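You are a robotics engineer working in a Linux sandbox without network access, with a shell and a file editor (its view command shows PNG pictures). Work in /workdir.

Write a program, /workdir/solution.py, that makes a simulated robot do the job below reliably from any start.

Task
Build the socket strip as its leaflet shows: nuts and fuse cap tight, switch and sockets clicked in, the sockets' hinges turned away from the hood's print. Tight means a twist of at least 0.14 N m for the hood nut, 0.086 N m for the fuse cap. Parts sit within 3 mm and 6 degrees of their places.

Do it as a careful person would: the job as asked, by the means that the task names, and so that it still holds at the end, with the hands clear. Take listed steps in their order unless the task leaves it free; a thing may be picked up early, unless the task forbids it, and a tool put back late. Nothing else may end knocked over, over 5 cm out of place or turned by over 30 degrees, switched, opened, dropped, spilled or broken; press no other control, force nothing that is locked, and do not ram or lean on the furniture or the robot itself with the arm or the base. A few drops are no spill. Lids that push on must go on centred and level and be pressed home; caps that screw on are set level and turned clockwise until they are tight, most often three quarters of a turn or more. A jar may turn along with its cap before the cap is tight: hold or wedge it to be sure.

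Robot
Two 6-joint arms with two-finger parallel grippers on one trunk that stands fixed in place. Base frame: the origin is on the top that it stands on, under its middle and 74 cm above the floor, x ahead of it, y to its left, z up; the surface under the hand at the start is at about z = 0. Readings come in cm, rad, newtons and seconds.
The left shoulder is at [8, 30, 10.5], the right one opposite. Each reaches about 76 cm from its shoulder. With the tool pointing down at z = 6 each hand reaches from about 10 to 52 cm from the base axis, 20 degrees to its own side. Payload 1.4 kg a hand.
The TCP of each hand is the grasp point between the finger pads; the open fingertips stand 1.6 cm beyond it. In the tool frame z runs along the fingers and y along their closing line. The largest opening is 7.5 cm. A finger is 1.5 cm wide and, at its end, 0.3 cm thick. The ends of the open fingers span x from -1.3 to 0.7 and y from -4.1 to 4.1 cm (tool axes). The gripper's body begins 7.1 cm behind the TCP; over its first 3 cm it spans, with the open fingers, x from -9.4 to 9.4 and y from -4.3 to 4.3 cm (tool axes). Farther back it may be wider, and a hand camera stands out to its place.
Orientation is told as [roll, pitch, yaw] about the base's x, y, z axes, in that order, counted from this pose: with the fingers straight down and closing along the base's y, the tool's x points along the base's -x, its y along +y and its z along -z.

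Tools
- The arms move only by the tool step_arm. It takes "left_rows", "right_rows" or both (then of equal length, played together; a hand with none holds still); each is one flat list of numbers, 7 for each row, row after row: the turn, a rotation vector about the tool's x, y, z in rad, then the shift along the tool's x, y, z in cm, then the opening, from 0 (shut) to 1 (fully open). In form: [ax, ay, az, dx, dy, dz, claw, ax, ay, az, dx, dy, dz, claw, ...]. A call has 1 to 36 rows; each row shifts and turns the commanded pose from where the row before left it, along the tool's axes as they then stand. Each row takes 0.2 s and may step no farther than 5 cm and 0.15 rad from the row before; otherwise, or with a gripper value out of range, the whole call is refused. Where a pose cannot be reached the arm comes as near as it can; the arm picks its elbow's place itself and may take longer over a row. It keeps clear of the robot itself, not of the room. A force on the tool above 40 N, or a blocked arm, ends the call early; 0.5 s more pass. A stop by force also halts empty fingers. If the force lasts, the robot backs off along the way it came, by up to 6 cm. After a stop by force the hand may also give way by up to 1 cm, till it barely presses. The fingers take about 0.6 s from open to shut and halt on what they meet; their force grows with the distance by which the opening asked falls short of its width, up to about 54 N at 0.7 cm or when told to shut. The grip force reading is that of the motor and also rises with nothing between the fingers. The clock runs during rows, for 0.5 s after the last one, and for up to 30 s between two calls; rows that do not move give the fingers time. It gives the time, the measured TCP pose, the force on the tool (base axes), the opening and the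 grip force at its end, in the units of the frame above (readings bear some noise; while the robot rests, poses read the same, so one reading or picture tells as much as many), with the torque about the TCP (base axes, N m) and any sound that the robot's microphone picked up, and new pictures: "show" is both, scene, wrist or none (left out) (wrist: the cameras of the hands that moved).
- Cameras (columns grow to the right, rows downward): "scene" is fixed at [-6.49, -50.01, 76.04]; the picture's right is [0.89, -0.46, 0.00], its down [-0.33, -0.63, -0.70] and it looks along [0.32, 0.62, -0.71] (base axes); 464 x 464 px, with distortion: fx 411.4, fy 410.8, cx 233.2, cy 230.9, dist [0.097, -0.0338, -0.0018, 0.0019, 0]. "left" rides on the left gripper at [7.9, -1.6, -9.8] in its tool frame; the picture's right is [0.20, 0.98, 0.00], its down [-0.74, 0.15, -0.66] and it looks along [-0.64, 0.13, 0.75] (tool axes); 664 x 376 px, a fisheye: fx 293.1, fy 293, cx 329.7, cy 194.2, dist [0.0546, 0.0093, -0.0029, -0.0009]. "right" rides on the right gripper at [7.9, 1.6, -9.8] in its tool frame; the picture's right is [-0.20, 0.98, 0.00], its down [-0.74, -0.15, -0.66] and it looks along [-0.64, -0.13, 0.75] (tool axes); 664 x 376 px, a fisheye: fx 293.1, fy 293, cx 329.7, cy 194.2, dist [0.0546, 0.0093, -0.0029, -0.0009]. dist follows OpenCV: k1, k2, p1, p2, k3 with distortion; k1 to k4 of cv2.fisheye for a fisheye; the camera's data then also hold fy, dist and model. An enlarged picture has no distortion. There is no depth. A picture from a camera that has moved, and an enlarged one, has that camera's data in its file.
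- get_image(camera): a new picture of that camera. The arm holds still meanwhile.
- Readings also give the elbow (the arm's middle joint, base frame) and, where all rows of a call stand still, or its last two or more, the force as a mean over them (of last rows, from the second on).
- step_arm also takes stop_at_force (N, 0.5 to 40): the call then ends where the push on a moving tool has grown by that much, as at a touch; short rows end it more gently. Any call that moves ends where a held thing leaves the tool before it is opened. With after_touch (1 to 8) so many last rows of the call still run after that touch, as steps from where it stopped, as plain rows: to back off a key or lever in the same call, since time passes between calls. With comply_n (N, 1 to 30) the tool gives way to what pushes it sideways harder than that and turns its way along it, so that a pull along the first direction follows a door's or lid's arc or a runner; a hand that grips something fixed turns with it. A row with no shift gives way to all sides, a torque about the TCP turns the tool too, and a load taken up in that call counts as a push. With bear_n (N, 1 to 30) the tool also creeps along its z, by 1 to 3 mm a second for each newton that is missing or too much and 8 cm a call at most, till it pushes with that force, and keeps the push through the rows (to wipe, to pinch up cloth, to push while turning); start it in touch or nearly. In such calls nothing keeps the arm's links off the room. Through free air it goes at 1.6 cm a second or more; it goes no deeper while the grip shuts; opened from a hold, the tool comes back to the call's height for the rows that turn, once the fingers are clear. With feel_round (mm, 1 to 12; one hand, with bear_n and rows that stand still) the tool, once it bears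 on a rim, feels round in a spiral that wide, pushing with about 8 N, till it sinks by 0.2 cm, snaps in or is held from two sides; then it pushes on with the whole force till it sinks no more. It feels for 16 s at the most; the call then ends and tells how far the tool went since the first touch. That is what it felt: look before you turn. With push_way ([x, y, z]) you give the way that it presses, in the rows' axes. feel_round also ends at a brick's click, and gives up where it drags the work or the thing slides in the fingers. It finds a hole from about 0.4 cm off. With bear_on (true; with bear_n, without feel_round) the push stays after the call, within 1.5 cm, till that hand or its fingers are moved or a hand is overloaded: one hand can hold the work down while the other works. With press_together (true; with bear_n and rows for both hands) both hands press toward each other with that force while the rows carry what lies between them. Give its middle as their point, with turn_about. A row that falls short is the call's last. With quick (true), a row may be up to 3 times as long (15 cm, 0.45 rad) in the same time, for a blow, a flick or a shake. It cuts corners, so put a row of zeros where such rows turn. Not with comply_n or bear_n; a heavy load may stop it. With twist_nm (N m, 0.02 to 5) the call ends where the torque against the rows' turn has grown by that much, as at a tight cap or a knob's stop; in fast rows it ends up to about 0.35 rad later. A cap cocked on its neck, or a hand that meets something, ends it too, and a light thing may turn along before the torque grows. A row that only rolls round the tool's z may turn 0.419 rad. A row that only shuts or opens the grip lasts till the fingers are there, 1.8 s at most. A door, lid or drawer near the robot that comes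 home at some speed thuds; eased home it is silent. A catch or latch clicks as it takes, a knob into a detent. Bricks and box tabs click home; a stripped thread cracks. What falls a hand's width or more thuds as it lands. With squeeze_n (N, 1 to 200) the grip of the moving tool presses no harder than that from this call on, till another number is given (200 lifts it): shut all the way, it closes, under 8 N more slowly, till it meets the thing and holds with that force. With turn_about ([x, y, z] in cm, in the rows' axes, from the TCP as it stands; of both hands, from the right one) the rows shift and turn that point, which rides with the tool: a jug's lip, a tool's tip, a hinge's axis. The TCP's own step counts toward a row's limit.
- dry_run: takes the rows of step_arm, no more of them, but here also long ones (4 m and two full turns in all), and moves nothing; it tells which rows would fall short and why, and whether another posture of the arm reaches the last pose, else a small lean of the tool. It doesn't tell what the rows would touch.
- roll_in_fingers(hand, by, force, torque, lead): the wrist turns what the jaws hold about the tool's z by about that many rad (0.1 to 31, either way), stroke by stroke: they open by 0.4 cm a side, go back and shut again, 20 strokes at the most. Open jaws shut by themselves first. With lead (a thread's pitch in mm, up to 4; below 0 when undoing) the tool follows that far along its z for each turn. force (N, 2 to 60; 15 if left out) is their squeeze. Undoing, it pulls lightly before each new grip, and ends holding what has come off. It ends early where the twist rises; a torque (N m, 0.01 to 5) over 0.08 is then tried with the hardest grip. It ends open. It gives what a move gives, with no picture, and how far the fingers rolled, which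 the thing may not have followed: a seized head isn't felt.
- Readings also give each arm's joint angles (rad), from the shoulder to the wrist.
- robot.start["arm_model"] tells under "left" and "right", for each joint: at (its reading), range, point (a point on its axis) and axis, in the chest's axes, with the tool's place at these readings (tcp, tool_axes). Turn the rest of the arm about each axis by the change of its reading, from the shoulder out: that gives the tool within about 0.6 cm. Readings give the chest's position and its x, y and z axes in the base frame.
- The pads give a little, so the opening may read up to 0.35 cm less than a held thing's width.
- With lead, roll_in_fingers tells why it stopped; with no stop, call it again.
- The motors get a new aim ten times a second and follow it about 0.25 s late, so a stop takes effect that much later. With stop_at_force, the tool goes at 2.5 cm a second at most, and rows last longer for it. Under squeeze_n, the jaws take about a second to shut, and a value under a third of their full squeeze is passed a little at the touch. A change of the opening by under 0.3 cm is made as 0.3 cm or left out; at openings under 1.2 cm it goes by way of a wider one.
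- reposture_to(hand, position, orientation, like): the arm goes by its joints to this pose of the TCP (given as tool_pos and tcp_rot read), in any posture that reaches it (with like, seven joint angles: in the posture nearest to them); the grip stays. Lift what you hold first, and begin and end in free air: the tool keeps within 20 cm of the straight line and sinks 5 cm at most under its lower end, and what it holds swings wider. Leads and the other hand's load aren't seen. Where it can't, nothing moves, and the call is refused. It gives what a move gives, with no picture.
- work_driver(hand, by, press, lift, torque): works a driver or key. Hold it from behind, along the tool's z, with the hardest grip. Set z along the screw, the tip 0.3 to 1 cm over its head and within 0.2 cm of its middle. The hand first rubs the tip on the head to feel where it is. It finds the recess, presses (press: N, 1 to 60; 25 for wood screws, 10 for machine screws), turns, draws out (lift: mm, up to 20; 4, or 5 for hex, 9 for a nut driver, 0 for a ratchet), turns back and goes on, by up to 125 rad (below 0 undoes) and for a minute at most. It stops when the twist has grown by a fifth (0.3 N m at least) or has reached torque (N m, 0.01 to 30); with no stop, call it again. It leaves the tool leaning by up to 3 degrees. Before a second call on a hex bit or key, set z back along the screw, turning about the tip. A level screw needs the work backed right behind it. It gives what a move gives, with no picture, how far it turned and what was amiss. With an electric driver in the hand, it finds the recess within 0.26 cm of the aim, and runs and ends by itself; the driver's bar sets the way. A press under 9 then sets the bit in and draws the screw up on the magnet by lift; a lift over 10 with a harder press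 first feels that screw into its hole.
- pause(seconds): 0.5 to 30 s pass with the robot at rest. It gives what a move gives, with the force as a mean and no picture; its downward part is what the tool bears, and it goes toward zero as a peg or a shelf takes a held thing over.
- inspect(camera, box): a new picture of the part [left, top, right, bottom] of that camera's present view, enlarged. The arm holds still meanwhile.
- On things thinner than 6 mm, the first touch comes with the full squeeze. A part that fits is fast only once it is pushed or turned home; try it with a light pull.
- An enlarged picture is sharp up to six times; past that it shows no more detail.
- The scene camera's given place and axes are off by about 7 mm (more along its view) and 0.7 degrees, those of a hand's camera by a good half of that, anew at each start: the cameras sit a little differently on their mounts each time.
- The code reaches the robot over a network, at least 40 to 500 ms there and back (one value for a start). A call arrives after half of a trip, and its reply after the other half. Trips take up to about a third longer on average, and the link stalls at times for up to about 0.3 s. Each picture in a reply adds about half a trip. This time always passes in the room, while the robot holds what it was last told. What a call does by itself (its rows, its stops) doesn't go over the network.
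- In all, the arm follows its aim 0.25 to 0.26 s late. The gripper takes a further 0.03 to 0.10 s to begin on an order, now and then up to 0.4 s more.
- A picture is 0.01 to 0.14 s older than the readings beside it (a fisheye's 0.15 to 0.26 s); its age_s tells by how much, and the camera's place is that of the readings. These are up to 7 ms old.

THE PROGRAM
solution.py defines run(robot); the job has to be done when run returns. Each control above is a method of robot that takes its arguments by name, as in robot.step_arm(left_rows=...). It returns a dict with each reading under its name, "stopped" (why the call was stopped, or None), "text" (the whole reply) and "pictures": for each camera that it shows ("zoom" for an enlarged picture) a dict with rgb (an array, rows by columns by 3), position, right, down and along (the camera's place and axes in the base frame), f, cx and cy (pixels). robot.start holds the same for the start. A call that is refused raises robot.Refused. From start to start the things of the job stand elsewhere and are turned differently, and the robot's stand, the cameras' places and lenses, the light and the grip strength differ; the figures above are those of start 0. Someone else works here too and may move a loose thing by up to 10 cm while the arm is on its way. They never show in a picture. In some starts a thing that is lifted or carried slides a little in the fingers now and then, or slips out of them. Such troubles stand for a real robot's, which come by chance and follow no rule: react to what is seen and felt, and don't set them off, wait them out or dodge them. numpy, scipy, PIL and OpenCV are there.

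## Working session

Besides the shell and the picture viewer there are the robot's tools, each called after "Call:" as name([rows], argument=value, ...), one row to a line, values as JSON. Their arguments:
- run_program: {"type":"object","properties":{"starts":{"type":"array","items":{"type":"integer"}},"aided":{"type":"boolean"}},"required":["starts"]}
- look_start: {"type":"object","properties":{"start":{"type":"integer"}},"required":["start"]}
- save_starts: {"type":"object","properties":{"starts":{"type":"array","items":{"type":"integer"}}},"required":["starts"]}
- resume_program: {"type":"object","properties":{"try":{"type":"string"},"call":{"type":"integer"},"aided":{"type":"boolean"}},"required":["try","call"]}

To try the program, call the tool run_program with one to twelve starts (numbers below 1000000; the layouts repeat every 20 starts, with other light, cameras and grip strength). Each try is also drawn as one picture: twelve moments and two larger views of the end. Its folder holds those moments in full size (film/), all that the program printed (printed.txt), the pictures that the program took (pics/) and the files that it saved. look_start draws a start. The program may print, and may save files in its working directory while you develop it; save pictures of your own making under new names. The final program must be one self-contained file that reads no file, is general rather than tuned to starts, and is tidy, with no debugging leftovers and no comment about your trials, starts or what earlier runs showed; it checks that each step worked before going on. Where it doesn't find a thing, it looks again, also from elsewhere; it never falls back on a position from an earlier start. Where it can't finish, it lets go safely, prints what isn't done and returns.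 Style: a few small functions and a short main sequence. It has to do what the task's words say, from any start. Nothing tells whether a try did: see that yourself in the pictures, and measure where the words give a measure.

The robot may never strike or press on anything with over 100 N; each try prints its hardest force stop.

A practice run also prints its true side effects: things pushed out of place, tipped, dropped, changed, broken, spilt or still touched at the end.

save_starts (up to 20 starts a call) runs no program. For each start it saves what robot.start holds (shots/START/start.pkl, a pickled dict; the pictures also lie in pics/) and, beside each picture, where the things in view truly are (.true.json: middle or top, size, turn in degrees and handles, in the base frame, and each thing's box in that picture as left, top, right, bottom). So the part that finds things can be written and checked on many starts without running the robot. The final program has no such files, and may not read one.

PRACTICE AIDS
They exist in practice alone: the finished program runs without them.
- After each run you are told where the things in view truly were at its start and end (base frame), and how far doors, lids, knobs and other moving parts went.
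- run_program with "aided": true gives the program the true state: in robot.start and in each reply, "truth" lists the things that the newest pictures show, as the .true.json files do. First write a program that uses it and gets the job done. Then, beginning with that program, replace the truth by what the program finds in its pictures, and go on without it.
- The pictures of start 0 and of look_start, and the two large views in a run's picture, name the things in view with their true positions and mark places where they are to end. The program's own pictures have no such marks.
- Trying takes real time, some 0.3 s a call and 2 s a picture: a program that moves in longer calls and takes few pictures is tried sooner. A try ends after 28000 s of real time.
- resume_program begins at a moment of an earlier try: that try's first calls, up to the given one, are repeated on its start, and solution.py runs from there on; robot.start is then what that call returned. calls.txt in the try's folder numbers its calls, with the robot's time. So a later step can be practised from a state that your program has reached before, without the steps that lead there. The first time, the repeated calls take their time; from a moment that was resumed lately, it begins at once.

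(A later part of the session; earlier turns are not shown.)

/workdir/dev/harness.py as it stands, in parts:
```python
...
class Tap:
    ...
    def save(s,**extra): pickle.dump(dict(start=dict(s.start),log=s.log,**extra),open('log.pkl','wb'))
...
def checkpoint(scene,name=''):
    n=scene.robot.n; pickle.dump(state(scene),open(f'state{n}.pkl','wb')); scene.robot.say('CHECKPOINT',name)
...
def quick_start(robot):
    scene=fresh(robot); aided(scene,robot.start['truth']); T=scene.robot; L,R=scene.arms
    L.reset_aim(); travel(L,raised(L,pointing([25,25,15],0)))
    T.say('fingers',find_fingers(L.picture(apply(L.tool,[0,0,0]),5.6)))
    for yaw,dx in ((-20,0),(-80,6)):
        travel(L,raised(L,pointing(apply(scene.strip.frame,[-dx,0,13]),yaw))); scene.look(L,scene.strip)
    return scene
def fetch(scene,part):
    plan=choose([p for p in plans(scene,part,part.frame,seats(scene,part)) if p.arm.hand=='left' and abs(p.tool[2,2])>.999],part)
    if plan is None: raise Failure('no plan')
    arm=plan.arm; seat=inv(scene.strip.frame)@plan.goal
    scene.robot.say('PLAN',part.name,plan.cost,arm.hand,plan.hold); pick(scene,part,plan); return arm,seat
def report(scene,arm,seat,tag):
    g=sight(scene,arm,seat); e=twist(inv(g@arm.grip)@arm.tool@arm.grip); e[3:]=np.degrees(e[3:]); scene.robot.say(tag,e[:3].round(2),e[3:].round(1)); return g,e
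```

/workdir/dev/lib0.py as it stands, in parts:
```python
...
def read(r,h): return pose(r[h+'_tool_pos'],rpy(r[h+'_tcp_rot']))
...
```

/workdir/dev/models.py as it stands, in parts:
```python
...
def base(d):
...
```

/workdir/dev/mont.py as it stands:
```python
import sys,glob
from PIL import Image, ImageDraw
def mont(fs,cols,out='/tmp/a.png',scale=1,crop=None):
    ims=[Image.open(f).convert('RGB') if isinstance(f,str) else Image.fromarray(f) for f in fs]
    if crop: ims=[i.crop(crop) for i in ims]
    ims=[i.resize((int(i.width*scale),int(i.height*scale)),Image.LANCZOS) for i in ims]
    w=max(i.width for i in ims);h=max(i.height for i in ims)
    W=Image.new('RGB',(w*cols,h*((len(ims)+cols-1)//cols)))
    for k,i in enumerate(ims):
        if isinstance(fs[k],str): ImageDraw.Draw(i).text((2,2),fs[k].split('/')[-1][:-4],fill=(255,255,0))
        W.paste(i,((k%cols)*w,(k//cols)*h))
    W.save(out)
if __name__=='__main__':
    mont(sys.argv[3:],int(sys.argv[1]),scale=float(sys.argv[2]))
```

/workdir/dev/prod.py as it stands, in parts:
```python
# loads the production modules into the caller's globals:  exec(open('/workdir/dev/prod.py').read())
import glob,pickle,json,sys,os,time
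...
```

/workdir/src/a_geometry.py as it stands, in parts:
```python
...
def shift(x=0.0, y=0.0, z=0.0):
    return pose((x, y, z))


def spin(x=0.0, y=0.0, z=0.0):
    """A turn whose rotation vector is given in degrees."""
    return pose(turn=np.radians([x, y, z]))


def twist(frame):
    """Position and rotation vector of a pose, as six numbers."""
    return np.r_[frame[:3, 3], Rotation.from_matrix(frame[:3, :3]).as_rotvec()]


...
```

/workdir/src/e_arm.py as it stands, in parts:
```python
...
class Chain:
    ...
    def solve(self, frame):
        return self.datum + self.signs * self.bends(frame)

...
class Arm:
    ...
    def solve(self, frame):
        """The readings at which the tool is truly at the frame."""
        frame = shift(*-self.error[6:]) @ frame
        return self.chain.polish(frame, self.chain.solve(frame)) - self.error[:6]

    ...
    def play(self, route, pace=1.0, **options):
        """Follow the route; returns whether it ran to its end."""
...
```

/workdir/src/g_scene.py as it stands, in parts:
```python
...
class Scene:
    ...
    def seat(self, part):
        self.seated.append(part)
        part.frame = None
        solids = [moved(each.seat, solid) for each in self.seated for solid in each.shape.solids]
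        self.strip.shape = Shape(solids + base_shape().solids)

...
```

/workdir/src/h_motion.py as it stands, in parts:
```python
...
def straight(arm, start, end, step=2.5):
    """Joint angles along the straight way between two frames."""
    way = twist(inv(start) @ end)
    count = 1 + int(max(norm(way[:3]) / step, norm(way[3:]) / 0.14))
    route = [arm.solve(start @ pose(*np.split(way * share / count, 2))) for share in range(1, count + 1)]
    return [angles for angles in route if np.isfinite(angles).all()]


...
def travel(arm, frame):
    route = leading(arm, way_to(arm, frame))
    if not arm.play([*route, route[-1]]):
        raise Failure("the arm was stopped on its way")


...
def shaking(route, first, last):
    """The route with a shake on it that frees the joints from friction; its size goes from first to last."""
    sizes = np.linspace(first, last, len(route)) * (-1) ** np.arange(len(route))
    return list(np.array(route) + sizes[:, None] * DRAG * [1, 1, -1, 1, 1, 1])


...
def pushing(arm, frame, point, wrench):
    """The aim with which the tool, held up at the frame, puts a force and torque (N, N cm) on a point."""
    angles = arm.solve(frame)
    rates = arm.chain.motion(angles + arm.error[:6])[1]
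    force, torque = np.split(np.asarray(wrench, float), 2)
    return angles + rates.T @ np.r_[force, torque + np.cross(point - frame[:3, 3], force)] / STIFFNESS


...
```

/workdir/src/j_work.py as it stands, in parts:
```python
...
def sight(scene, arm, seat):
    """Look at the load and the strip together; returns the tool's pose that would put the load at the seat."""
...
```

```bash
cd /workdir; for s in 6 8 4; do echo == $s; cut -c1-290 runs/020_start$s/res.txt | sed 's/  */ /g; s/0\././g'; done
```

```text
== 6
0 0 [-. .09 .28] A-.10+.38+1.02/-.1+.1 B-.12+.14+.62/+.0+.2 C+.46+.15+.42/-.8+.1 D+.26-.02+.40/-.6+.4 E+.28-.07+.09/-.6+.3 F+.24-.07+.07/-.6+.3 [-.09 -.03 .02] [ 1.6 -1.4 -.5] base [-. .2]
0 1.0 [-.09 -.04 .06] A-.27+.22+.98/-.2-.3 B-.47+.16+.59/+.5-.3 C-.12+.29+.61/+.1-.4 D-.22+.08+.54/+.5-.1 E+.02-.11+.11/-.4+.0 F-.02-.09+.01/-.3+.2 [-.04 -.08 .07] [ .2 -.8 -.2] base [. .]
1 0 [-.07 -.02 -.04] A-.25+.08+1.15/+1.6+.0 B-.35+.10+.73/+1.8-.1 C+.34+.03+.51/+.8-.1 D+.26-.06+.47/-.3+.2 E+.21-.16+.49/-.5+.2 F+.23-.24+.10/-.8+.2 G+.20-.23+.07/-.8+.2 [-.06 .03 .08] [ 4.6 -.8 -.3] base [-.1 .2]
1 1.0 [ .09 .05 -.03] A-.13+.20+1.20/+1.5-.2 B-.17+.26+.67/+1.7-.1 C+.29+.26+.55/+1.1+.1 D+.26+.21+.52/+.1+.1 E+.30-.02+.42/-.1+.3 F+.31-.19+.13/-.3+.1 G+.25-.14+.07/-.4+.1 [-.04 . .06] [ .8 -.6 -.1] base [-.1 .2]
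2 0 [.03 .06 .16] A-.14+.24+1.03/-.0-.0 B-.40+.25+.66/+.7-.2 C-.44+.19+.67/+.7-.0 D-.07+.30+.67/+.3-.2 E+.23+.14+.70/-.3+.1 F+.10+.15+.66/-.2+.0 [.08 .18 .65] [ . -.4 .3] base [-.1 . ]
2 1.0 [ .01 -.07 .08] A-.21+.10+1.04/-.1+.0 B-.44+.12+.58/+.7-.2 C-.44+.07+.56/+.9-.1 D-.04+.13+.63/+.3-.2 E+.66-.15+.15/-1.5+.2 F+.48-.17+.03/-1.2+.2 [.03 .02 .12] [ 1.8 -.2 -.3] base [-.2 .3]
0 0 [ .06 -.05 -.2 ] A-.18+.15+1.02/-.1-.5 B-.26+.11+.66/+.3-.4 C+.08+.25+.67/-.2-.4 D-.12+.09+.61/+.3-.2 E+.09+.03+.50/+.0+.1 F-.00+.10+.46/+.0-.1 [-.22 .09 .36] [ .8 -2.6 .2] base [-. .2]
0 1.0 [ .04 -. -.38] A-.14+.18+.98/-.2-.4 B-.26+.22+.57/+.5-.7 C+.11+.22+.61/-.1-.5 D-.09+.06+.57/+.3-.3 E+.12-.07+.40/-.0+.1 F-.21+.04+.35/+.5+.2 [-.19 -.01 .41] [ .6 -2.6 -.2] base [ . -.]
1 0 [-.09 .04 -.03] A-.23+.28+1.14/+1.3-.3 B-.32+.12+.87/+1.5-.0 C+.01+.18+.67/+1.0-.1 D-.05+.15+.65/+.4-.2 E-.15+.01+.63/+.4-.1 F-.44-.03+.65/+.9+.7 G-.66+.07+.61/+1.2+.6 [-.21 -.32 .56] [ .8 -3.6 -2.6] base [ .2 -.3]
1 1.0 [ .04 -.07 -.38] A-.16+.15+1.09/+1.2-.4 B+.04+.10+.78/+1.0+.1 C+.41+.11+.76/+.5+.1 D+.37+.04+.75/-.5-.1 E+.28-.11+.71/-.6-.0 F+.27-.12+.74/-.8+.4 G+.10-.02+.65/-.5+.4 [ .64 -.47 .69] [ 1.9 .2 -1.9] base [ .3 -.4]
2 0 [-. -.08 -.1 ] A-.25+.15+.99/-.3-.2 B-.21+.11+.81/-.3+.1 C-.20+.06+.81/-.2+.3 D+.12+.19+.87/-.7+.1 E+.39+.02+.77/-.9+.3 F+.24+.04+.69/-.7+.3 [ .59 -.46 .64] [ .5 -. -3.1] base [ .4 -.2]
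2 1.0 [-.06 .02 -.33] A-.25+.26+1.02/-.2-.7 B-.33+.23+.75/+.0-.5 C-.36+.14+.72/+.2-.2 D+.11+.22+.84/-.4-.2 E+.47+.01+.77/-1.2-.0 F+.29-.00+.64/-.9-.2 [ .31 -.7 .67] [ 1. .4 -1.7] base [.5 .1]
== 8
0 0 [-. .09 .28] A-.24+.15+1.16/+.0+.4 B-.18-.21+.38/+.0+.5 C+.11-.13+.37/-.3+.2 D+.03-.17+.36/+.0+.2 E+.02-.32+.35/-.5+.2 F-.00-.28+.32/-.4+.2 [-.12 -.34 .57] [ .9 -.4 -.5] base [. .1]
0 1.0 [-.09 -.04 .06] A-.25+.04+1.08/+.1+.0 B-.42+.01+.67/+.3+.2 C-.10+.20+.51/+.1-.1 D-.23+.15+.47/+.4+.1 E-.10-.02+.34/-.1+.2 F-.14+.05+.31/+.0+.1 [-.18 .05 .29] [-.1 -2.3 -.1] base [-. .]
1 0 [-.07 -.02 -.04] A-.30+.13+1.38/+1.7-.1 B-.35+.12+.53/+1.7-.1 C-.22+.14+.51/+1.7-.3 D-.29+.10+.45/+.9-.1 E-.28+.08+.45/+.7-.1 F-.16-.07+.32/-.2+.1 G-.16+.03+.29/-.1+.1 [-.28 .08 .28] [ .3 -2.3 -. ] base [-.1 .1]
1 1.0 [ .09 .05 -.03] A-.18+.24+1.36/+1.8-.0 B-.21+.11+.50/+1.7+.1 C+.06+.18+.52/+1.5-.3 D+.02+.15+.44/+.5-.3 E+.06+.11+.44/+.1-.1 F+.30-.35+.06/-.7+.2 G+.27-.31+.05/-.5+.2 [-.04 .06 -.04] [-1.2 -.3 . ] base [-.2 .2]
2 0 [.03 .06 .16] A-.27+.22+1.13/+.2+.3 B-.20+.04+.56/+.3+.3 C-.29+.01+.56/+.3+.5 D+.04+.11+.57/+.1+.0 E+.21-.20+.27/-.6+.2 F+.08-.17+.21/-.4+.2 [.02 .13 .1 ] [ . -1.5 .3] base [-.2 . ]
2 1.0 [ .01 -.07 .08] A-.28+.14+1.16/+.2+.2 B-.12-.08+.48/+.1+.2 C-.17-.18+.45/-.1+.5 D+.16-.16+.46/-.4+.4 E+.59-.31+.41/-1.7+.2 F+.53-.28+.36/-1.7+.4 [ .5 -.23 .45] [ .9 .6 -.2] base [-. .]
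0 0 [ .06 -.05 -.2 ] A-.19+.13+1.10/+.1-.3 B-.08-.10+.55/+.1-.4 C+.11-.09+.57/-.2-.3 D+.05-.19+.53/-.1-.1 E+.13-.33+.49/-.8+.0 F+.10-.28+.44/-.7-.0 [ .04 -.3 .48] [ .2 .7 -.1] base [. .]
0 1.0 [ .04 -. -.38] A-.28+.19+1.11/+.3-.2 B-.13+.02+.60/+.1-.3 C+.37+.08+.55/-.8-.4 D+.43-.11+.43/-.8-.1 E+.17-.11+.38/-.4-.2 F+.05+.00+.29/+.3-.3 [ .25 -.01 .37] [.3 1.6 .3] base [-. -.1]
1 0 [-.09 .04 -.03] A-.37+.14+1.32/+1.8+.1 B-.29+.12+.59/+1.5+.1 C-.12+.14+.61/+1.4-.1 D-.24+.11+.49/+.7-.1 E-.24+.08+.49/+.8-.3 F-.07-.08+.34/-.5-.1 G-.09+.03+.28/-.3-.1 [-.16 .07 .19] [ .2 -1.7 -.1] base [-. .]
1 1.0 [ .04 -.07 -.38] A-.18+.05+1.38/+1.6-.4 B-.20+.06+.46/+1.5-.3 C-.05+.07+.46/+1.5-.4 D-.12+.05+.38/+.6-.5 E-.16+.01+.39/+.6-.4 F+.02-.26+.32/+.2+.4 G-.16-.15+.28/+.7+.4 [-.11 -.1 .29] [ .3 -2.1 -1.2] base [-.1 -. ]
2 0 [-. -.08 -.1 ] A-.26+.04+1.15/+.1+.1 B-.35-.01+.46/+.6-.0 C-.40-.04+.44/+.6+.2 D-.18+.01+.47/+.4-.2 E-.20+.12+.47/+.7+.6 F-.38+.20+.41/+1.1+.5 [-.28 -.25 .43] [ .8 -3.4 -2.5] base [ .2 -. ]
2 1.0 [-.06 .02 -.33] A-.30+.18+1.09/+.1-.2 B-.38+.05+.61/+.2-.0 C-.39+.01+.59/+.3-.1 D-.10+.05+.61/-.0-.1 E+.09+.41+.57/-.9+.7 F-.03+.52+.52/-.6+.7 [ .3 -.36 .56] [ 1. .3 -4.2] base [ .5 -.1]
== 4
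0 0 [-. .09 .28] A-.24+.25+1.13/+.1+.4 B-.33+.25+.57/+.4+.0 C-.04+.34+.58/+.1-.3 D-.10+.27+.56/+.4-.3 E-.14+.19+.58/-.0-.2 F-.16+.21+.57/-.0-.1 [-.16 .29 .59] [ 4.4 -1.1 .4] base [-. -.]
0 1.0 [-.09 -.04 .06] A-.25+.05+1.04/-.1-.2 B-.43+.18+.56/+.4-.2 C-.19+.25+.58/+.1-.5 D-.24+.15+.52/+.4-.2 E-.13-.06+.36/-.3+.1 F-.18+.01+.32/+.0+.2 [-.27 .02 .27] [ .5 -2.7 -.4] base [. .]
1 0 [-.07 -.02 -.04] A-.29+.10+1.30/+1.3+.0 B-.32+.10+.55/+1.5-.0 C-.15+.13+.55/+1.4-.2 D-.16+.11+.47/+.2-.1 E-.20+.08+.47/+.2-.1 F-.12-.08+.34/-.2-.0 G-.20+.03+.32/-.0+.0 [-.26 .1 .21] [ .9 -2.3 .1] base [-. .]
1 1.0 [ .09 .05 -.03] A-.19+.29+1.34/+1.5-.2 B-.09+.17+.56/+1.5-.2 C+.47-.07+.25/+.6-.2 D+.35-.12+.21/-.5-.1 E+.35-.17+.19/-.6-.0 F+.36-.55-.01/-.7-.0 G+.30-.49-.08/-.7-.0 [-.03 .02 .03] [-1.1 -.5 -.2] base [-.3 .3]
2 0 [.03 .06 .16] A-.26+.28+1.15/+.2-.0 B-.24+.16+.53/+.5-.1 C-.30+.13+.53/+.4-.1 D-.08+.20+.53/+.2-.2 E+.01+.05+.38/-.2+.1 F-.12+.08+.32/+.2+.2 [-.25 .13 .3 ] [ .6 -3. .4] base [-. .1]
2 1.0 [ .01 -.07 .08] A-.20+.01+1.06/+.0-.0 B-.27-.04+.64/+.2-.2 C-.28-.03+.64/+.2-.0 D+.02+.10+.55/-.1-.3 E+.18-.14+.41/-.7+.9 F-.06-.10+.33/+.0+.7 [-.02 -.21 .34] [-. -3.1 -1.9] base [ . -.]
0 0 [ .06 -.05 -.2 ] A-.20+.11+1.10/-.1-.2 B-.33+.05+.68/+.4-.3 C-.02+.17+.69/-.1-.4 D+.04-.30+.36/+.1-.2 E-.25+.27+.75/+.7-.3 F-.39+.40+.69/+.9-.2 [-.05 -.04 .84] [ 2.8 -1.3 -.3] base [ .2 -.2]
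0 1.0 [ .04 -. -.38] A-.15-.11+.86/-.1-.2 B-.16-.09+.44/+.1-.4 C+.02-.01+.42/-.1-.5 D-.05-.07+.38/-.0-.3 E-.14+.47+.85/-.0+.2 F-.28+.70+.68/+.4+.3 [-.2 1.01 .73] [ 1. -.7 1.9] base [. .]
1 0 [-.09 .04 -.03] A-.55-.10+.98/+2.1-.4 B-.36-.11+.44/+1.6-.3 C-.14-.02+.43/+1.3-.2 D-.16-.01+.32/+.4-.1 E-.19-.05+.33/+.3-.1 F-.30+.54+.69/+.2+.3 G-.49+.82+.57/+.5+.1 [-.72 -.12 .47] [ .2 -.6 -.4] base [ .5 -. ]
1 1.0 [ .04 -.07 -.38] A-.09-.14+1.16/+1.4-.1 B-.06-.10+.41/+1.2-.1 C+.18-.09+.38/+1.1-.1 D+.13-.10+.36/-.2-.3 E+.14-.13+.36/-.4-.4 F+.05+.28+.65/-.5+.1 G-.07+.50+.56/-.2-.0 [ .28 -.04 .61] [ .9 -1.2 -5.1] base [. .]
2 0 [-. -.08 -.1 ] A-.44-.12+.68/+.9-.5 B-.45-.17+.41/+.6-.5 C-.47-.18+.39/+.5-.2 D-.14-.10+.46/+.2-.4 E-.08+.35+.62/-.2-.0 F-.23+.45+.48/+.3+.2 [-.19 1.01 .59] [ 6.8 -.7 1.7] base [. .]
2 1.0 [-.06 .02 -.33] A-.57-.12+.74/+.8-.7 B-.46-.12+.44/+.7-.7 C-.48-.13+.42/+.3-.4 D-.06-.11+.45/-.0-.7 E-.05+.55+.93/-.4+.1 F-.20+.62+.82/+.0+.5 [-.02 -.03 .67] [ 2.3 -.8 -.3] base [ .4 -.4]
```

```bash
cd /workdir
cat > solution.py <<'E'
exec(open('/workdir/dev/prod.py').read()); exec(open('/workdir/dev/harness.py').read())
def nudge(arm,frame):
    q=arm.solve(frame); a=q+DRAG*np.tanh((q-arm.read)/.003); arm.play([a,a],pace=.6)
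def taps(arm,goal,corner,E,keys,note,up,down):
    corner=np.array(corner)
    def tool(x,y,roll,pitch,height):
        frame=goal@shift(*(corner+[x,y]),0)@spin(roll,pitch)@shift(*-corner)@inv(arm.grip)
        return shift(z=height)@frame
    a=arm.solve(tool(*keys[0],E+.35)); arm.play([a,*shaking([a]*8,1.8,.6),a]); note('A')
    nudge(arm,tool(*keys[0],E-.4)); note('B'); last=keys[0]
    for k in keys[1:]:
        h=arm.tool[2,3]-tool(*last,0)[2,3]+.135*(last[3]-k[3])*np.sign(corner[0])*0
        nudge(arm,tool(*k,h+up)); note('u')
        nudge(arm,tool(*k,h-down)); note('d'); last=k
def run(robot):
    scene=quick_start(robot); T=scene.robot; rng=np.random.default_rng(1)
    try:
        part=scene.kit[0]; arm,seat=fetch(scene,part); E=.58
        travel(arm,shift(z=1.5)@scene.strip.frame@seat@inv(arm.grip)); checkpoint(scene,'over')
        g=sight(scene,arm,seat)
        for trial in range(8):
            V=trial%2; up=[.05,.12][trial//2%2]
            goal=g@arm.grip; err=rng.uniform(-1,1,3)*[.07,.07,.3]
            sy=np.sign((goal[:2,1]@(goal[:2,3]-arm.chain.foot[:2])))
            sx=np.sign(arm.grip[0,0]); r=20*sy; goal=goal@shift(x=-.08*sx)
            notes=[]
            def note(tag):
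                e=twist(inv(goal)@arm.tool@arm.grip); notes.append(f'{tag}{e[0]*sx*100:+.0f}{e[1]*sy*100:+.0f}{e[2]*100:+.0f}')
            X=-.25*sx; Y=.25*sy; p=[0,1.5][V]*sx
            keys=[(X,Y,r,p),(-X,Y,r,p),(-X,Y,r,0),(-X*.6,-Y*.4,r,0),(-X*.6,-Y*.4,r/2,0),(0,0,0,0),(0,0,0,0)]
            taps(arm,goal@shift(*err[:2])@spin(z=err[2]),(7.8*sx,-.3*sy),E,keys,note,up,.45)
            b0=scene.strip.frame
            g,e=report(scene,arm,seat,'after'); 
            print(V,up,(err*[sx,sy,sx*sy]*100).round().astype(int),*notes,(e[:3]*[sx,sy,1]*100).round().astype(int),e[3:].round(1),'base',(scene.strip.frame-b0)[:2,3].round(1),file=open('res.txt','a'))
            route=straight(arm,arm.tool,shift(z=1.5)@arm.tool,.2); arm.play(shaking(route,1.2,1.2)+[route[-1]])
            g=sight(scene,arm,seat)
    except Failure as e: print('FAIL',e)
    finally: T.save()
E
```

```text
(no output)
```

Call:
run_program(starts=[6,8,4], aided=true)

```text
start 6: the program ran to its end; ended at 231 s after 153 calls; force stops 0; side effects: st brown is still touched; picture: runs/021_start6/film.png
truly, at the start (base frame, cm): strip base middle [31.9, 11.2, 2.9], turned -87.0 degrees; brown bus bar middle [28.0, 37.7, 0.7], turned -1.0 degrees; green bus bar middle [39.0, 40.6, 0.7], turned 88.0 degrees; blue bus bar middle [29.3, 32.2, 0.7], turned 14.0 degrees; terminal block middle [15.5, 35.4, 0.8], turned -38.0 degrees; strip gland middle [21.9, 5.5, 1.2], turned -63.0 degrees; strip hood middle [44.0, 9.6, 1.9], turned -87.0 degrees; cartridge fuse middle [52.5, 27.8, 2.0], turned -108.0 degrees; hood nut middle [19.7, 11.4, 0.6], turned -116.0 degrees; hood nut middle [15.7, 7.1, 0.6], turned -82.0 degrees; snap-in socket middle [23.2, -12.1, 1.8], turned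 94.0 degrees; snap-in socket middle [14.9, -15.2, 1.8], turned 106.0 degrees; snap-in socket middle [39.4, -12.9, 1.8], turned 83.0 degrees; rocker switch middle [21.2, 24.5, 1.4], turned -131.0 degrees; fuse cap middle [21.0, -3.8, 0.8], turned 26.0 degrees; rail nut middle [40.3, -30.5, 0.9], turned -90.0 degrees
truly, at the end (base frame, cm): strip base middle [30.4, 12.1, 2.9], turned -87.0 degrees; brown bus bar middle [28.7, 7.7, 2.0], turned -87.0 degrees; green bus bar middle [39.0, 40.6, 0.7], turned 88.0 degrees; blue bus bar middle [29.3, 32.2, 0.7], turned 14.0 degrees; terminal block middle [15.5, 35.4, 0.8], turned -38.0 degrees; strip gland middle [21.9, 5.5, 1.2], turned -63.0 degrees; strip hood middle [44.0, 9.6, 1.9], turned -87.0 degrees; cartridge fuse middle [52.5, 27.8, 2.0], turned -108.0 degrees; hood nut middle [19.7, 11.4, 0.6], turned -116.0 degrees; hood nut middle [15.7, 7.1, 0.6], turned -82.0 degrees; snap-in socket middle [23.2, -12.1, 1.8], turned 94.0 degrees; snap-in socket middle [14.9, -15.2, 1.8], turned 106.0 degrees; snap-in socket middle [39.4, -12.9, 1.8], turned 83.0 degrees; rocker switch middle [21.2, 24.5, 1.4], turned -131.0 degrees; fuse cap middle [21.0, -3.8, 0.8], turned 26.0 degrees; rail nut middle [40.3, -30.5, 0.9], turned -90.0 degrees

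start 8: the program ran to its end; ended at 184 s after 153 calls; force stops 0; side effects: st brown is still touched; picture: runs/021_start8/film.png
truly, at the start (base frame, cm): strip base middle [32.8, 29.9, 2.9], turned -90.0 degrees; brown bus bar middle [31.9, 55.6, 0.7], turned 8.0 degrees; green bus bar middle [28.8, 59.5, 0.7], turned 0.0 degrees; blue bus bar middle [23.1, 50.9, 0.7], turned -5.0 degrees; terminal block middle [13.6, 41.9, 0.8], turned 116.0 degrees; strip gland middle [15.5, 26.2, 1.2], turned 17.0 degrees; strip hood middle [47.6, 30.7, 1.9], turned -90.0 degrees; cartridge fuse middle [44.1, 53.2, 2.0], turned -88.0 degrees; hood nut middle [17.5, -0.6, 0.6], turned -118.0 degrees; hood nut middle [45.6, 4.2, 0.6], turned 142.0 degrees; snap-in socket middle [12.7, 8.0, 1.8], turned -140.0 degrees; snap-in socket middle [37.7, 7.0, 1.8], turned -174.0 degrees; snap-in socket middle [21.9, 14.8, 1.8], turned 84.0 degrees; rocker switch middle [37.6, 63.5, 1.4], turned -108.0 degrees; fuse cap middle [17.7, 32.1, 0.8], turned 5.0 degrees; breaker box cover middle [45.2, -34.0, 3.8], turned -90.0 degrees
truly, at the end (base frame, cm): strip base middle [30.8, 30.7, 2.9], turned -92.0 degrees; brown bus bar middle [28.6, 26.5, 2.2], turned -92.0 degrees; green bus bar middle [28.8, 59.5, 0.7], turned 0.0 degrees; blue bus bar middle [23.1, 50.9, 0.7], turned -5.0 degrees; terminal block middle [13.6, 41.9, 0.8], turned 116.0 degrees; strip gland middle [15.5, 26.2, 1.2], turned 17.0 degrees; strip hood middle [47.6, 30.7, 1.9], turned -90.0 degrees; cartridge fuse middle [44.1, 53.2, 2.0], turned -88.0 degrees; hood nut middle [17.5, -0.6, 0.6], turned -118.0 degrees; hood nut middle [45.6, 4.2, 0.6], turned 142.0 degrees;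 snap-in socket middle [12.7, 8.0, 1.8], turned -140.0 degrees; snap-in socket middle [37.7, 7.0, 1.8], turned -174.0 degrees; snap-in socket middle [21.9, 14.8, 1.8], turned 84.0 degrees; rocker switch middle [37.6, 63.5, 1.4], turned -108.0 degrees; fuse cap middle [17.7, 32.1, 0.8], turned 5.0 degrees; breaker box cover middle [45.2, -34.0, 3.8], turned -90.0 degrees

start 4: the program ran to its end; ended at 184 s after 152 calls; force stops 0; side effects: st brown is still touched; picture: runs/021_start4/film.png
truly, at the start (base frame, cm): strip base middle [31.8, 21.9, 2.9], turned -103.0 degrees; brown bus bar middle [28.2, 44.5, 0.7], turned -4.0 degrees; green bus bar middle [53.3, 39.6, 0.7], turned -93.0 degrees; blue bus bar middle [28.6, 40.4, 0.7], turned 1.0 degrees; terminal block middle [52.4, 25.7, 0.8], turned -65.0 degrees; strip gland middle [48.0, 43.9, 1.2], turned -70.0 degrees; strip hood middle [44.7, 21.4, 1.9], turned -89.0 degrees; cartridge fuse middle [41.0, 44.7, 2.0], turned -91.0 degrees; hood nut middle [19.3, -7.3, 0.6], turned -107.0 degrees; hood nut middle [49.8, 1.3, 0.6], turned 76.0 degrees; snap-in socket middle [24.6, 0.0, 1.8], turned 76.0 degrees; snap-in socket middle [15.8, 3.5, 1.8], turned 177.0 degrees; snap-in socket middle [40.1, -8.3, 1.8], turned 71.0 degrees; rocker switch middle [10.0, 43.6, 1.4], turned -172.0 degrees; fuse cap middle [53.6, 12.9, 0.8], turned -38.0 degrees; rail nut middle [40.3, -20.5, 0.9], turned -90.0 degrees
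truly, at the end (base frame, cm): strip base middle [30.5, 23.1, 2.9], turned -103.0 degrees; brown bus bar middle [27.6, 19.4, 2.2], turned -103.0 degrees; green bus bar middle [53.3, 39.6, 0.7], turned -93.0 degrees; blue bus bar middle [28.6, 40.4, 0.7], turned 1.0 degrees; terminal block middle [52.4, 25.7, 0.8], turned -65.0 degrees; strip gland middle [48.0, 43.9, 1.2], turned -70.0 degrees; strip hood middle [44.7, 21.4, 1.9], turned -89.0 degrees; cartridge fuse middle [41.0, 44.7, 2.0], turned -91.0 degrees; hood nut middle [19.3, -7.3, 0.6], turned -107.0 degrees; hood nut middle [49.8, 1.3, 0.6], turned 76.0 degrees; snap-in socket middle [24.6, 0.0, 1.8], turned 76.0 degrees; snap-in socket middle [15.8, 3.5, 1.8], turned 177.0 degrees; snap-in socket middle [40.1, -8.3, 1.8], turned 71.0 degrees; rocker switch middle [10.0, 43.6, 1.4], turned -172.0 degrees; fuse cap middle [53.6, 12.9, 0.8], turned -38.0 degrees; rail nut middle [40.3, -20.5, 0.9], turned -90.0 degrees
```

```bash
cd /workdir; for s in 6 8 4; do echo == $s; cut -c1-290 runs/021_start$s/res.txt | sed 's/  */ /g; s/0\././g'; done
```

```text
== 6
0 .05 [ 0 6 21] A-18+24+86 B-20+28+65 u+11+24+69 d+15+28+48 u+15+28+51 d+15+28+46 u+7+9+48 d+5+11+42 u+16+12+44 d+10+11+18 u+11+1+15 d+6+0+6 u+11+3+9 d+2-4+3 [-7 -5 3] [-1.7 -.6 -.3] base [. .]
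1 .05 [-6 -3 5] A-25+10+105 B-32+16+53 u+6+19+57 d+12+19+42 u+11+15+36 d+17+30+28 u+4-10+42 d+6-5+30 u+15-9+26 d+12-8+15 u+15-16+11 d+10-16-2 u+9-16+3 d+8-14-3 [-8 -7 6] [-.8 -.7 -.4] base [-.1 .1]
0 .12 [-5 -1 -3] A-24+23+83 B-40+40+61 u+16+28+68 d+14+24+41 u+26+21+51 d+16+23+42 u+14+3+47 d+9+3+38 u+19-4+37 d+15-3+21 u+21-11+10 d+10-10+8 u+16-11+23 d+8-6+5 [-7 -6 11] [-.8 -.8 -.2] base [-. .1]
1 .12 [ 7 4 -2] A-11+22+110 B-22+22+67 u+29+25+77 d+36+25+45 u+24+25+60 d+16+45+42 u+28-6+49 d+26-5+36 u+35-4+40 d+31-2+29 u+32-13+21 d+16-3+17 u+20-2+20 d+14-4+11 [-7 -3 1] [ 1.3 -.6 -.3] base [-. .1]
0 .05 [ 2 4 12] A-5+22+84 B-40+44+72 u+43+22+77 d+53+15+56 u+53+15+61 d+49+20+56 u+37-0+63 d+36-0+58 u+44+4+55 d+42+4+50 u+35-6+47 d+25-7+41 u+30-6+44 d+27-4+41 [25 1 38] [ 3.2 1.5 -.3] base [-. -.]
1 .05 [ 1 -5 6] A-13+10+106 B-27+23+54 u+13+25+48 d+13+24+36 u+12+17+32 d+19+29+28 u+16+4+33 d+13+4+29 u+25-9+21 d+13-8+6 u+18-18+16 d+14-13+4 u+20-18+9 d+11-13+3 [-6 5 -1] [-.3 -.2 -.1] base [-.2 .1]
0 .12 [ 4 -3 -15] A-26+23+88 B-33+22+51 u+10+20+52 d+15+24+32 u+17+22+37 d+18+23+32 u+9-4+34 d+13+1+29 u+23-7+29 d+18-11+17 u+23-21+16 d+16-13-2 u+21-17+9 d+15-12-1 [-6 -7 11] [-1. -.8 -.3] base [-.1 .1]
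1 .12 [ 3 0 -29] A-9+22+110 B-7+17+55 u+49+11+54 d+45+7+36 u+33+11+39 d+38+28+35 u+24-1+41 d+23-1+38 u+30-2+34 d+25-3+23 u+33-16+20 d+19-17+11 u+29-12+23 d+14-13+4 [-5 -4 6] [-1.7 -.4 -.1] base [-.1 .1]
== 8
0 .05 [ 0 6 21] A-29+12+94 B-39+53+63 u+7+31+78 d+25+26+30 u+14+25+34 d+24+28+29 u+20-17+37 d+27-17+26 u+26-21+12 d+24-22+2 u+25-35+8 d+22-27+3 u+22-28+10 d+21-29+3 [-4 6 3] [-.6 -.2 . ] base [-.2 .1]
1 .05 [-6 -3 5] A-34+4+118 B-23+20+61 u+21+15+68 d+31+40+52 u+25+30+51 d+30+38+39 u+25-31+50 d+27-3+38 u+36-1+34 d+38-1+24 u+32-15+27 d+27-8+20 u+25-16+31 d+17-6+21 [22 3 36] [.4 1.3 .3] base [-. -.1]
0 .12 [-5 -1 -3] A-33+12+100 B-42+47+60 u+16+29+81 d+28+24+55 u+24+28+72 d+20+44+56 u+12-11+75 d+23-6+48 u+23-18+48 d+21-13+29 u+19-26+32 d+12-19+27 u+10-26+37 d+6-18+27 [-1 -1 34] [.1 1. .6] base [-.1 -. ]
1 .12 [ 7 4 -2] A-16+7+114 B-17+33+69 u+16+29+90 d+47+35+59 u+36+29+61 d+29+70+59 u+17-6+86 d+28-15+59 u+35-12+63 d+30-13+60 u+29-17+67 d+21-6+59 u+20-5+71 d+13+6+56 [ 6 -16 61] [-.1 -. .5] base [.2 . ]
0 .05 [ 2 4 12] A-23+19+103 B-35+34+66 u+17+32+80 d+32+40+61 u+29+37+70 d+29+42+61 u+22-17+70 d+34+1+59 u+36-2+60 d+34-1+56 u+36-9+63 d+28+0+58 u+32-14+69 d+25-3+60 [19 6 63] [-.3 -.2 .5] base [-. -.]
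1 .05 [ 1 -5 6] A-24+6+122 B-33+23+60 u+14+12+77 d+13+22+52 u+16+20+34 d+24+27+25 u+12-30+35 d+20-17+24 u+23-22+11 d+23-24-2 u+24-36+4 d+20-30-1 u+20-32+5 d+21-30-4 [ 0 6 -2] [-.5 .3 .1] base [-.3 .1]
0 .12 [ 4 -3 -15] A-24+11+102 B-22+43+56 u+14+27+77 d+31+27+23 u+33+21+29 d+33+31+19 u+18-23+26 d+32-11+21 u+26-21+12 d+24-17-3 u+29-31+4 d+25-27-6 u+16-20+8 d+19-11-7 [-4 6 -1] [-.5 . .1] base [-.2 .1]
1 .12 [ 3 0 -29] A-17+6+120 B-12+19+54 u+11+24+79 d+27+27+29 u+19+26+26 d+22+40+18 u+24-34+30 d+23+1+21 u+24-10+10 d+21-8-3 u+26-26+0 d+18-18-5 u+25-24+0 d+16-18-8 [-3 6 -2] [-.1 -.1 . ] base [-.2 .1]
== 4
0 .05 [ 0 6 21] A-27+21+101 B-37+54+55 u+8+38+61 d+34+44+49 u+26+27+51 d+31+38+47 u+11+7+64 d+22+8+41 u+31+4+41 d+28+9+23 u+28-1+26 d+23+2+22 u+21-5+27 d+22-2+22 [15 2 26] [ 1.6 1. -.4] base [-. .]
1 .05 [-6 -3 5] A-33+15+122 B-32+17+50 u+5+32+67 d+10+33+40 u+1+32+41 d+10+64+41 u-5-0+56 d+2+7+24 u+8-7+9 d+6-9-1 u+6-18-2 d+2-15-6 u+5-15-1 d+2-15-6 [ -5 4 -12] [ .1 -.4 -.2] base [-.1 . ]
0 .12 [-5 -1 -3] A-22+7+89 B-37+37+44 u+11+31+61 d+21+23+17 u+19+15+33 d+17+27+15 u+7-23+32 d+16+4+15 u+18-4+8 d+12-4-6 u+16-17-10 d+6-15-17 u+10-15-8 d+0-11-17 [-3 0 -8] [ .4 -.5 -.3] base [-.1 -. ]
1 .12 [ 7 4 -2] A-15+23+120 B-18+20+56 u+18+22+70 d+33+28+31 u+22+36+31 d+20+74+28 u+18-6+38 d+26+19+25 u+26+4+19 d+19+1+9 u+22-11+4 d+17-7-4 u+20-9+3 d+12-4-5 [-4 -4 1] [-.4 -.6 -.2] base [. .1]
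0 .05 [ 2 4 12] A-17+12+93 B-27+45+60 u+24+13+62 d+34+28+29 u+26+28+32 d+32+44+29 u+28-0+42 d+26+15+28 u+30-1+15 d+25+1+2 u+29-12-1 d+23-7-5 u+23-8-0 d+21-7-5 [-4 -1 -7] [-2.1 -.1 -.2] base [-. .1]
1 .05 [ 1 -5 6] A-24+14+122 B-25+5+42 u+16+23+56 d+33+30+19 u+30+32+18 d+30+50+16 u+20-23+19 d+20-4+17 u+24-15+4 d+23-14-10 u+25-23-10 d+20-20-15 u+14-25-11 d+18-21-15 [-5 1 -6] [-.3 -.3 -.2] base [-.2 .2]
0 .12 [ 4 -3 -15] A-24+18+100 B-36+35+47 u+24+17+54 d+18+29+24 u+30+22+30 d+29+33+14 u+11-12+33 d+25-6+14 u+28-19+12 d+25-18-14 u+25-28-14 d+20-22-19 u+12-26-14 d+18-21-19 [ -5 3 -10] [-.1 -.5 -.2] base [-.2 .2]
1 .12 [ 3 0 -29] A-21+19+122 B-20+21+48 u+13+15+59 d+22+25+17 u+12+27+19 d+18+63+17 u+11-5+30 d+12+12+15 u+25+0+12 d+14+1-10 u+23-18-9 d+13-8-18 u+22-17-3 d+9+0-17 [ -4 3 -11] [-.2 -.2 -.2] base [-. .1]
```

```bash
cd /workdir && cat > solution.py <<'E'
exec(open('/workdir/dev/prod.py').read()); exec(open('/workdir/dev/harness.py').read())
def rattle(arm,goal,corner,keys,note,big,small):
    corner=np.array(corner)
    def at(x,y,height,roll,pitch,n):
        return arm.solve(goal@shift(*(corner+[x,y]),height)@spin(roll,pitch)@shift(*-corner)@inv(arm.grip))
    a=at(*keys[0]); arm.play([a,*shaking([a]*8,1.8,.6),a]); note('A')
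    size=DRAG*[small,big,-small,small,small,small]
    for tag,k0,k in zip('BCDEFGH',keys,keys[1:]):
        route=np.array([at(*kk) for kk in np.linspace(k0,k,k[-1]+1)[1:]])
        arm.play([*(route+size*(-1)**np.arange(1,len(route)+1)[:,None]),route[-1]]); note(tag)
def run(robot):
    scene=quick_start(robot); T=scene.robot; rng=np.random.default_rng(1)
    try:
        part=scene.kit[0]; arm,seat=fetch(scene,part); E=.58
        travel(arm,shift(z=1.5)@scene.strip.frame@seat@inv(arm.grip)); checkpoint(scene,'over')
        g=sight(scene,arm,seat)
        for trial in range(9):
            big,small=[(2,2),(3.5,1.8),(3,1.2)][trial%3]
            goal=g@arm.grip; err=rng.uniform(-1,1,3)*[.07,.07,.3]
            sy=np.sign((goal[:2,1]@(goal[:2,3]-arm.chain.foot[:2])))
            sx=np.sign(arm.grip[0,0]); r=20*sy; goal=goal@shift(x=-.08*sx)
            notes=[]
            def note(tag):
                e=twist(inv(goal)@arm.tool@arm.grip); notes.append(f'{tag}{e[0]*sx*100:+.0f}{e[1]*sy*100:+.0f}{e[2]*100:+.0f}')
            X=-.25*sx; Y=.22*sy; p=1.5*sx
            keys=[(X,Y,E+.3,r,p,0),(X,Y,E-.3,r,p,6),(-X*.8,Y,E-.35,r,p,6),(-X*.8,Y,E-.35,r,0,6),(-X*.4,-.08*sy,E-.55,r,0,6),(0,0,E-.75,0,0,12),(0,0,-.3,0,0,4)]
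            rattle(arm,goal@shift(*err[:2])@spin(z=err[2]),(7.8*sx,-.3*sy),keys,note,big,small)
            b0=scene.strip.frame
            g,e=report(scene,arm,seat,'after'); 
            print(big,small,(err*[sx,sy,sx*sy]*100).round().astype(int),*notes,(e[:3]*[sx,sy,1]*100).round().astype(int),e[3:].round(1),'base',(scene.strip.frame-b0)[:2,3].round(1),file=open('res.txt','a'))
            route=straight(arm,arm.tool,shift(z=1.5)@arm.tool,.2); arm.play(shaking(route,1.2,1.2)+[route[-1]])
            g=sight(scene,arm,seat)
    except Failure as e: print('FAIL',e)
    finally: T.save()
E
```

```text
(no output)
```

Call:
run_program(starts=[6,8,4], aided=true)

```text
start 6: the program ran to its end; ended at 231 s after 107 calls; force stops 0; side effects: st brown is still touched; picture: runs/022_start6/film.png
truly, at the start (base frame, cm): strip base middle [31.9, 11.2, 2.9], turned -87.0 degrees; brown bus bar middle [28.0, 37.7, 0.7], turned -1.0 degrees; green bus bar middle [39.0, 40.6, 0.7], turned 88.0 degrees; blue bus bar middle [29.3, 32.2, 0.7], turned 14.0 degrees; terminal block middle [15.5, 35.4, 0.8], turned -38.0 degrees; strip gland middle [21.9, 5.5, 1.2], turned -63.0 degrees; strip hood middle [44.0, 9.6, 1.9], turned -87.0 degrees; cartridge fuse middle [52.5, 27.8, 2.0], turned -108.0 degrees; hood nut middle [19.7, 11.4, 0.6], turned -116.0 degrees; hood nut middle [15.7, 7.1, 0.6], turned -82.0 degrees; snap-in socket middle [23.2, -12.1, 1.8], turned 94.0 degrees; snap-in socket middle [14.9, -15.2, 1.8], turned 106.0 degrees; snap-in socket middle [39.4, -12.9, 1.8], turned 83.0 degrees; rocker switch middle [21.2, 24.5, 1.4], turned -131.0 degrees; fuse cap middle [21.0, -3.8, 0.8], turned 26.0 degrees; rail nut middle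 [40.3, -30.5, 0.9], turned -90.0 degrees
truly, at the end (base frame, cm): strip base middle [30.0, 11.9, 2.9], turned -87.0 degrees; brown bus bar middle [28.1, 7.7, 2.2], turned -87.0 degrees; green bus bar middle [39.0, 40.6, 0.7], turned 88.0 degrees; blue bus bar middle [29.3, 32.2, 0.7], turned 14.0 degrees; terminal block middle [15.5, 35.4, 0.8], turned -38.0 degrees; strip gland middle [21.9, 5.5, 1.2], turned -63.0 degrees; strip hood middle [44.0, 9.6, 1.9], turned -87.0 degrees; cartridge fuse middle [52.5, 27.8, 2.0], turned -108.0 degrees; hood nut middle [19.7, 11.4, 0.6], turned -116.0 degrees; hood nut middle [15.7, 7.1, 0.6], turned -82.0 degrees; snap-in socket middle [23.2, -12.1, 1.8], turned 94.0 degrees; snap-in socket middle [14.9, -15.2, 1.8], turned 106.0 degrees; snap-in socket middle [39.4, -12.9, 1.8], turned 83.0 degrees; rocker switch middle [21.2, 24.5, 1.4], turned -131.0 degrees; fuse cap middle [21.0, -3.8, 0.8], turned 26.0 degrees; rail nut middle [40.3, -30.5, 0.9], turned -90.0 degrees

start 8: the program ran to its end; ended at 197 s after 106 calls; force stops 0; side effects: st brown is still touched; picture: runs/022_start8/film.png
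truly, at the start (base frame, cm): strip base middle [32.8, 29.9, 2.9], turned -90.0 degrees; brown bus bar middle [31.9, 55.6, 0.7], turned 8.0 degrees; green bus bar middle [28.8, 59.5, 0.7], turned 0.0 degrees; blue bus bar middle [23.1, 50.9, 0.7], turned -5.0 degrees; terminal block middle [13.6, 41.9, 0.8], turned 116.0 degrees; strip gland middle [15.5, 26.2, 1.2], turned 17.0 degrees; strip hood middle [47.6, 30.7, 1.9], turned -90.0 degrees; cartridge fuse middle [44.1, 53.2, 2.0], turned -88.0 degrees; hood nut middle [17.5, -0.6, 0.6], turned -118.0 degrees; hood nut middle [45.6, 4.2, 0.6], turned 142.0 degrees; snap-in socket middle [12.7, 8.0, 1.8], turned -140.0 degrees; snap-in socket middle [37.7, 7.0, 1.8], turned -174.0 degrees; snap-in socket middle [21.9, 14.8, 1.8], turned 84.0 degrees; rocker switch middle [37.6, 63.5, 1.4], turned -108.0 degrees; fuse cap middle [17.7, 32.1, 0.8], turned 5.0 degrees; breaker box cover middle [45.2, -34.0, 3.8], turned -90.0 degrees
truly, at the end (base frame, cm): strip base middle [31.9, 29.7, 2.9], turned -92.0 degrees; brown bus bar middle [29.7, 25.9, 2.4], turned -92.0 degrees; green bus bar middle [28.8, 59.5, 0.7], turned 0.0 degrees; blue bus bar middle [23.1, 50.9, 0.7], turned -5.0 degrees; terminal block middle [13.6, 41.9, 0.8], turned 116.0 degrees; strip gland middle [15.5, 26.2, 1.2], turned 17.0 degrees; strip hood middle [47.6, 30.7, 1.9], turned -90.0 degrees; cartridge fuse middle [44.1, 53.2, 2.0], turned -88.0 degrees; hood nut middle [17.5, -0.6, 0.6], turned -118.0 degrees; hood nut middle [45.6, 4.2, 0.6], turned 142.0 degrees; snap-in socket middle [12.7, 8.0, 1.8], turned -140.0 degrees; snap-in socket middle [37.7, 7.0, 1.8], turned -174.0 degrees; snap-in socket middle [21.9, 14.8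, 1.8], turned 84.0 degrees; rocker switch middle [37.6, 63.5, 1.4], turned -108.0 degrees; fuse cap middle [17.7, 32.1, 0.8], turned 5.0 degrees; breaker box cover middle [45.2, -34.0, 3.8], turned -90.0 degrees

start 4: the program ran to its end; ended at 199 s after 106 calls; force stops 0; side effects: st brown is still touched; picture: runs/022_start4/film.png
truly, at the start (base frame, cm): strip base middle [31.8, 21.9, 2.9], turned -103.0 degrees; brown bus bar middle [28.2, 44.5, 0.7], turned -4.0 degrees; green bus bar middle [53.3, 39.6, 0.7], turned -93.0 degrees; blue bus bar middle [28.6, 40.4, 0.7], turned 1.0 degrees; terminal block middle [52.4, 25.7, 0.8], turned -65.0 degrees; strip gland middle [48.0, 43.9, 1.2], turned -70.0 degrees; strip hood middle [44.7, 21.4, 1.9], turned -89.0 degrees; cartridge fuse middle [41.0, 44.7, 2.0], turned -91.0 degrees; hood nut middle [19.3, -7.3, 0.6], turned -107.0 degrees; hood nut middle [49.8, 1.3, 0.6], turned 76.0 degrees; snap-in socket middle [24.6, 0.0, 1.8], turned 76.0 degrees; snap-in socket middle [15.8, 3.5, 1.8], turned 177.0 degrees; snap-in socket middle [40.1, -8.3, 1.8], turned 71.0 degrees; rocker switch middle [10.0, 43.6, 1.4], turned -172.0 degrees; fuse cap middle [53.6, 12.9, 0.8], turned -38.0 degrees; rail nut middle [40.3, -20.5, 0.9], turned -90.0 degrees
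truly, at the end (base frame, cm): strip base middle [31.1, 22.7, 2.9], turned -103.0 degrees; brown bus bar middle [28.1, 19.1, 2.2], turned -103.0 degrees; green bus bar middle [53.3, 39.6, 0.7], turned -93.0 degrees; blue bus bar middle [28.6, 40.4, 0.7], turned 1.0 degrees; terminal block middle [52.4, 25.7, 0.8], turned -65.0 degrees; strip gland middle [48.0, 43.9, 1.2], turned -70.0 degrees; strip hood middle [44.7, 21.4, 1.9], turned -89.0 degrees; cartridge fuse middle [41.0, 44.7, 2.0], turned -91.0 degrees; hood nut middle [19.3, -7.3, 0.6], turned -107.0 degrees; hood nut middle [49.8, 1.3, 0.6], turned 76.0 degrees; snap-in socket middle [24.6, 0.0, 1.8], turned 76.0 degrees; snap-in socket middle [15.8, 3.5, 1.8], turned 177.0 degrees; snap-in socket middle [40.1, -8.3, 1.8], turned 71.0 degrees; rocker switch middle [10.0, 43.6, 1.4], turned -172.0 degrees; fuse cap middle [53.6, 12.9, 0.8], turned -38.0 degrees; rail nut middle [40.3, -20.5, 0.9], turned -90.0 degrees
```

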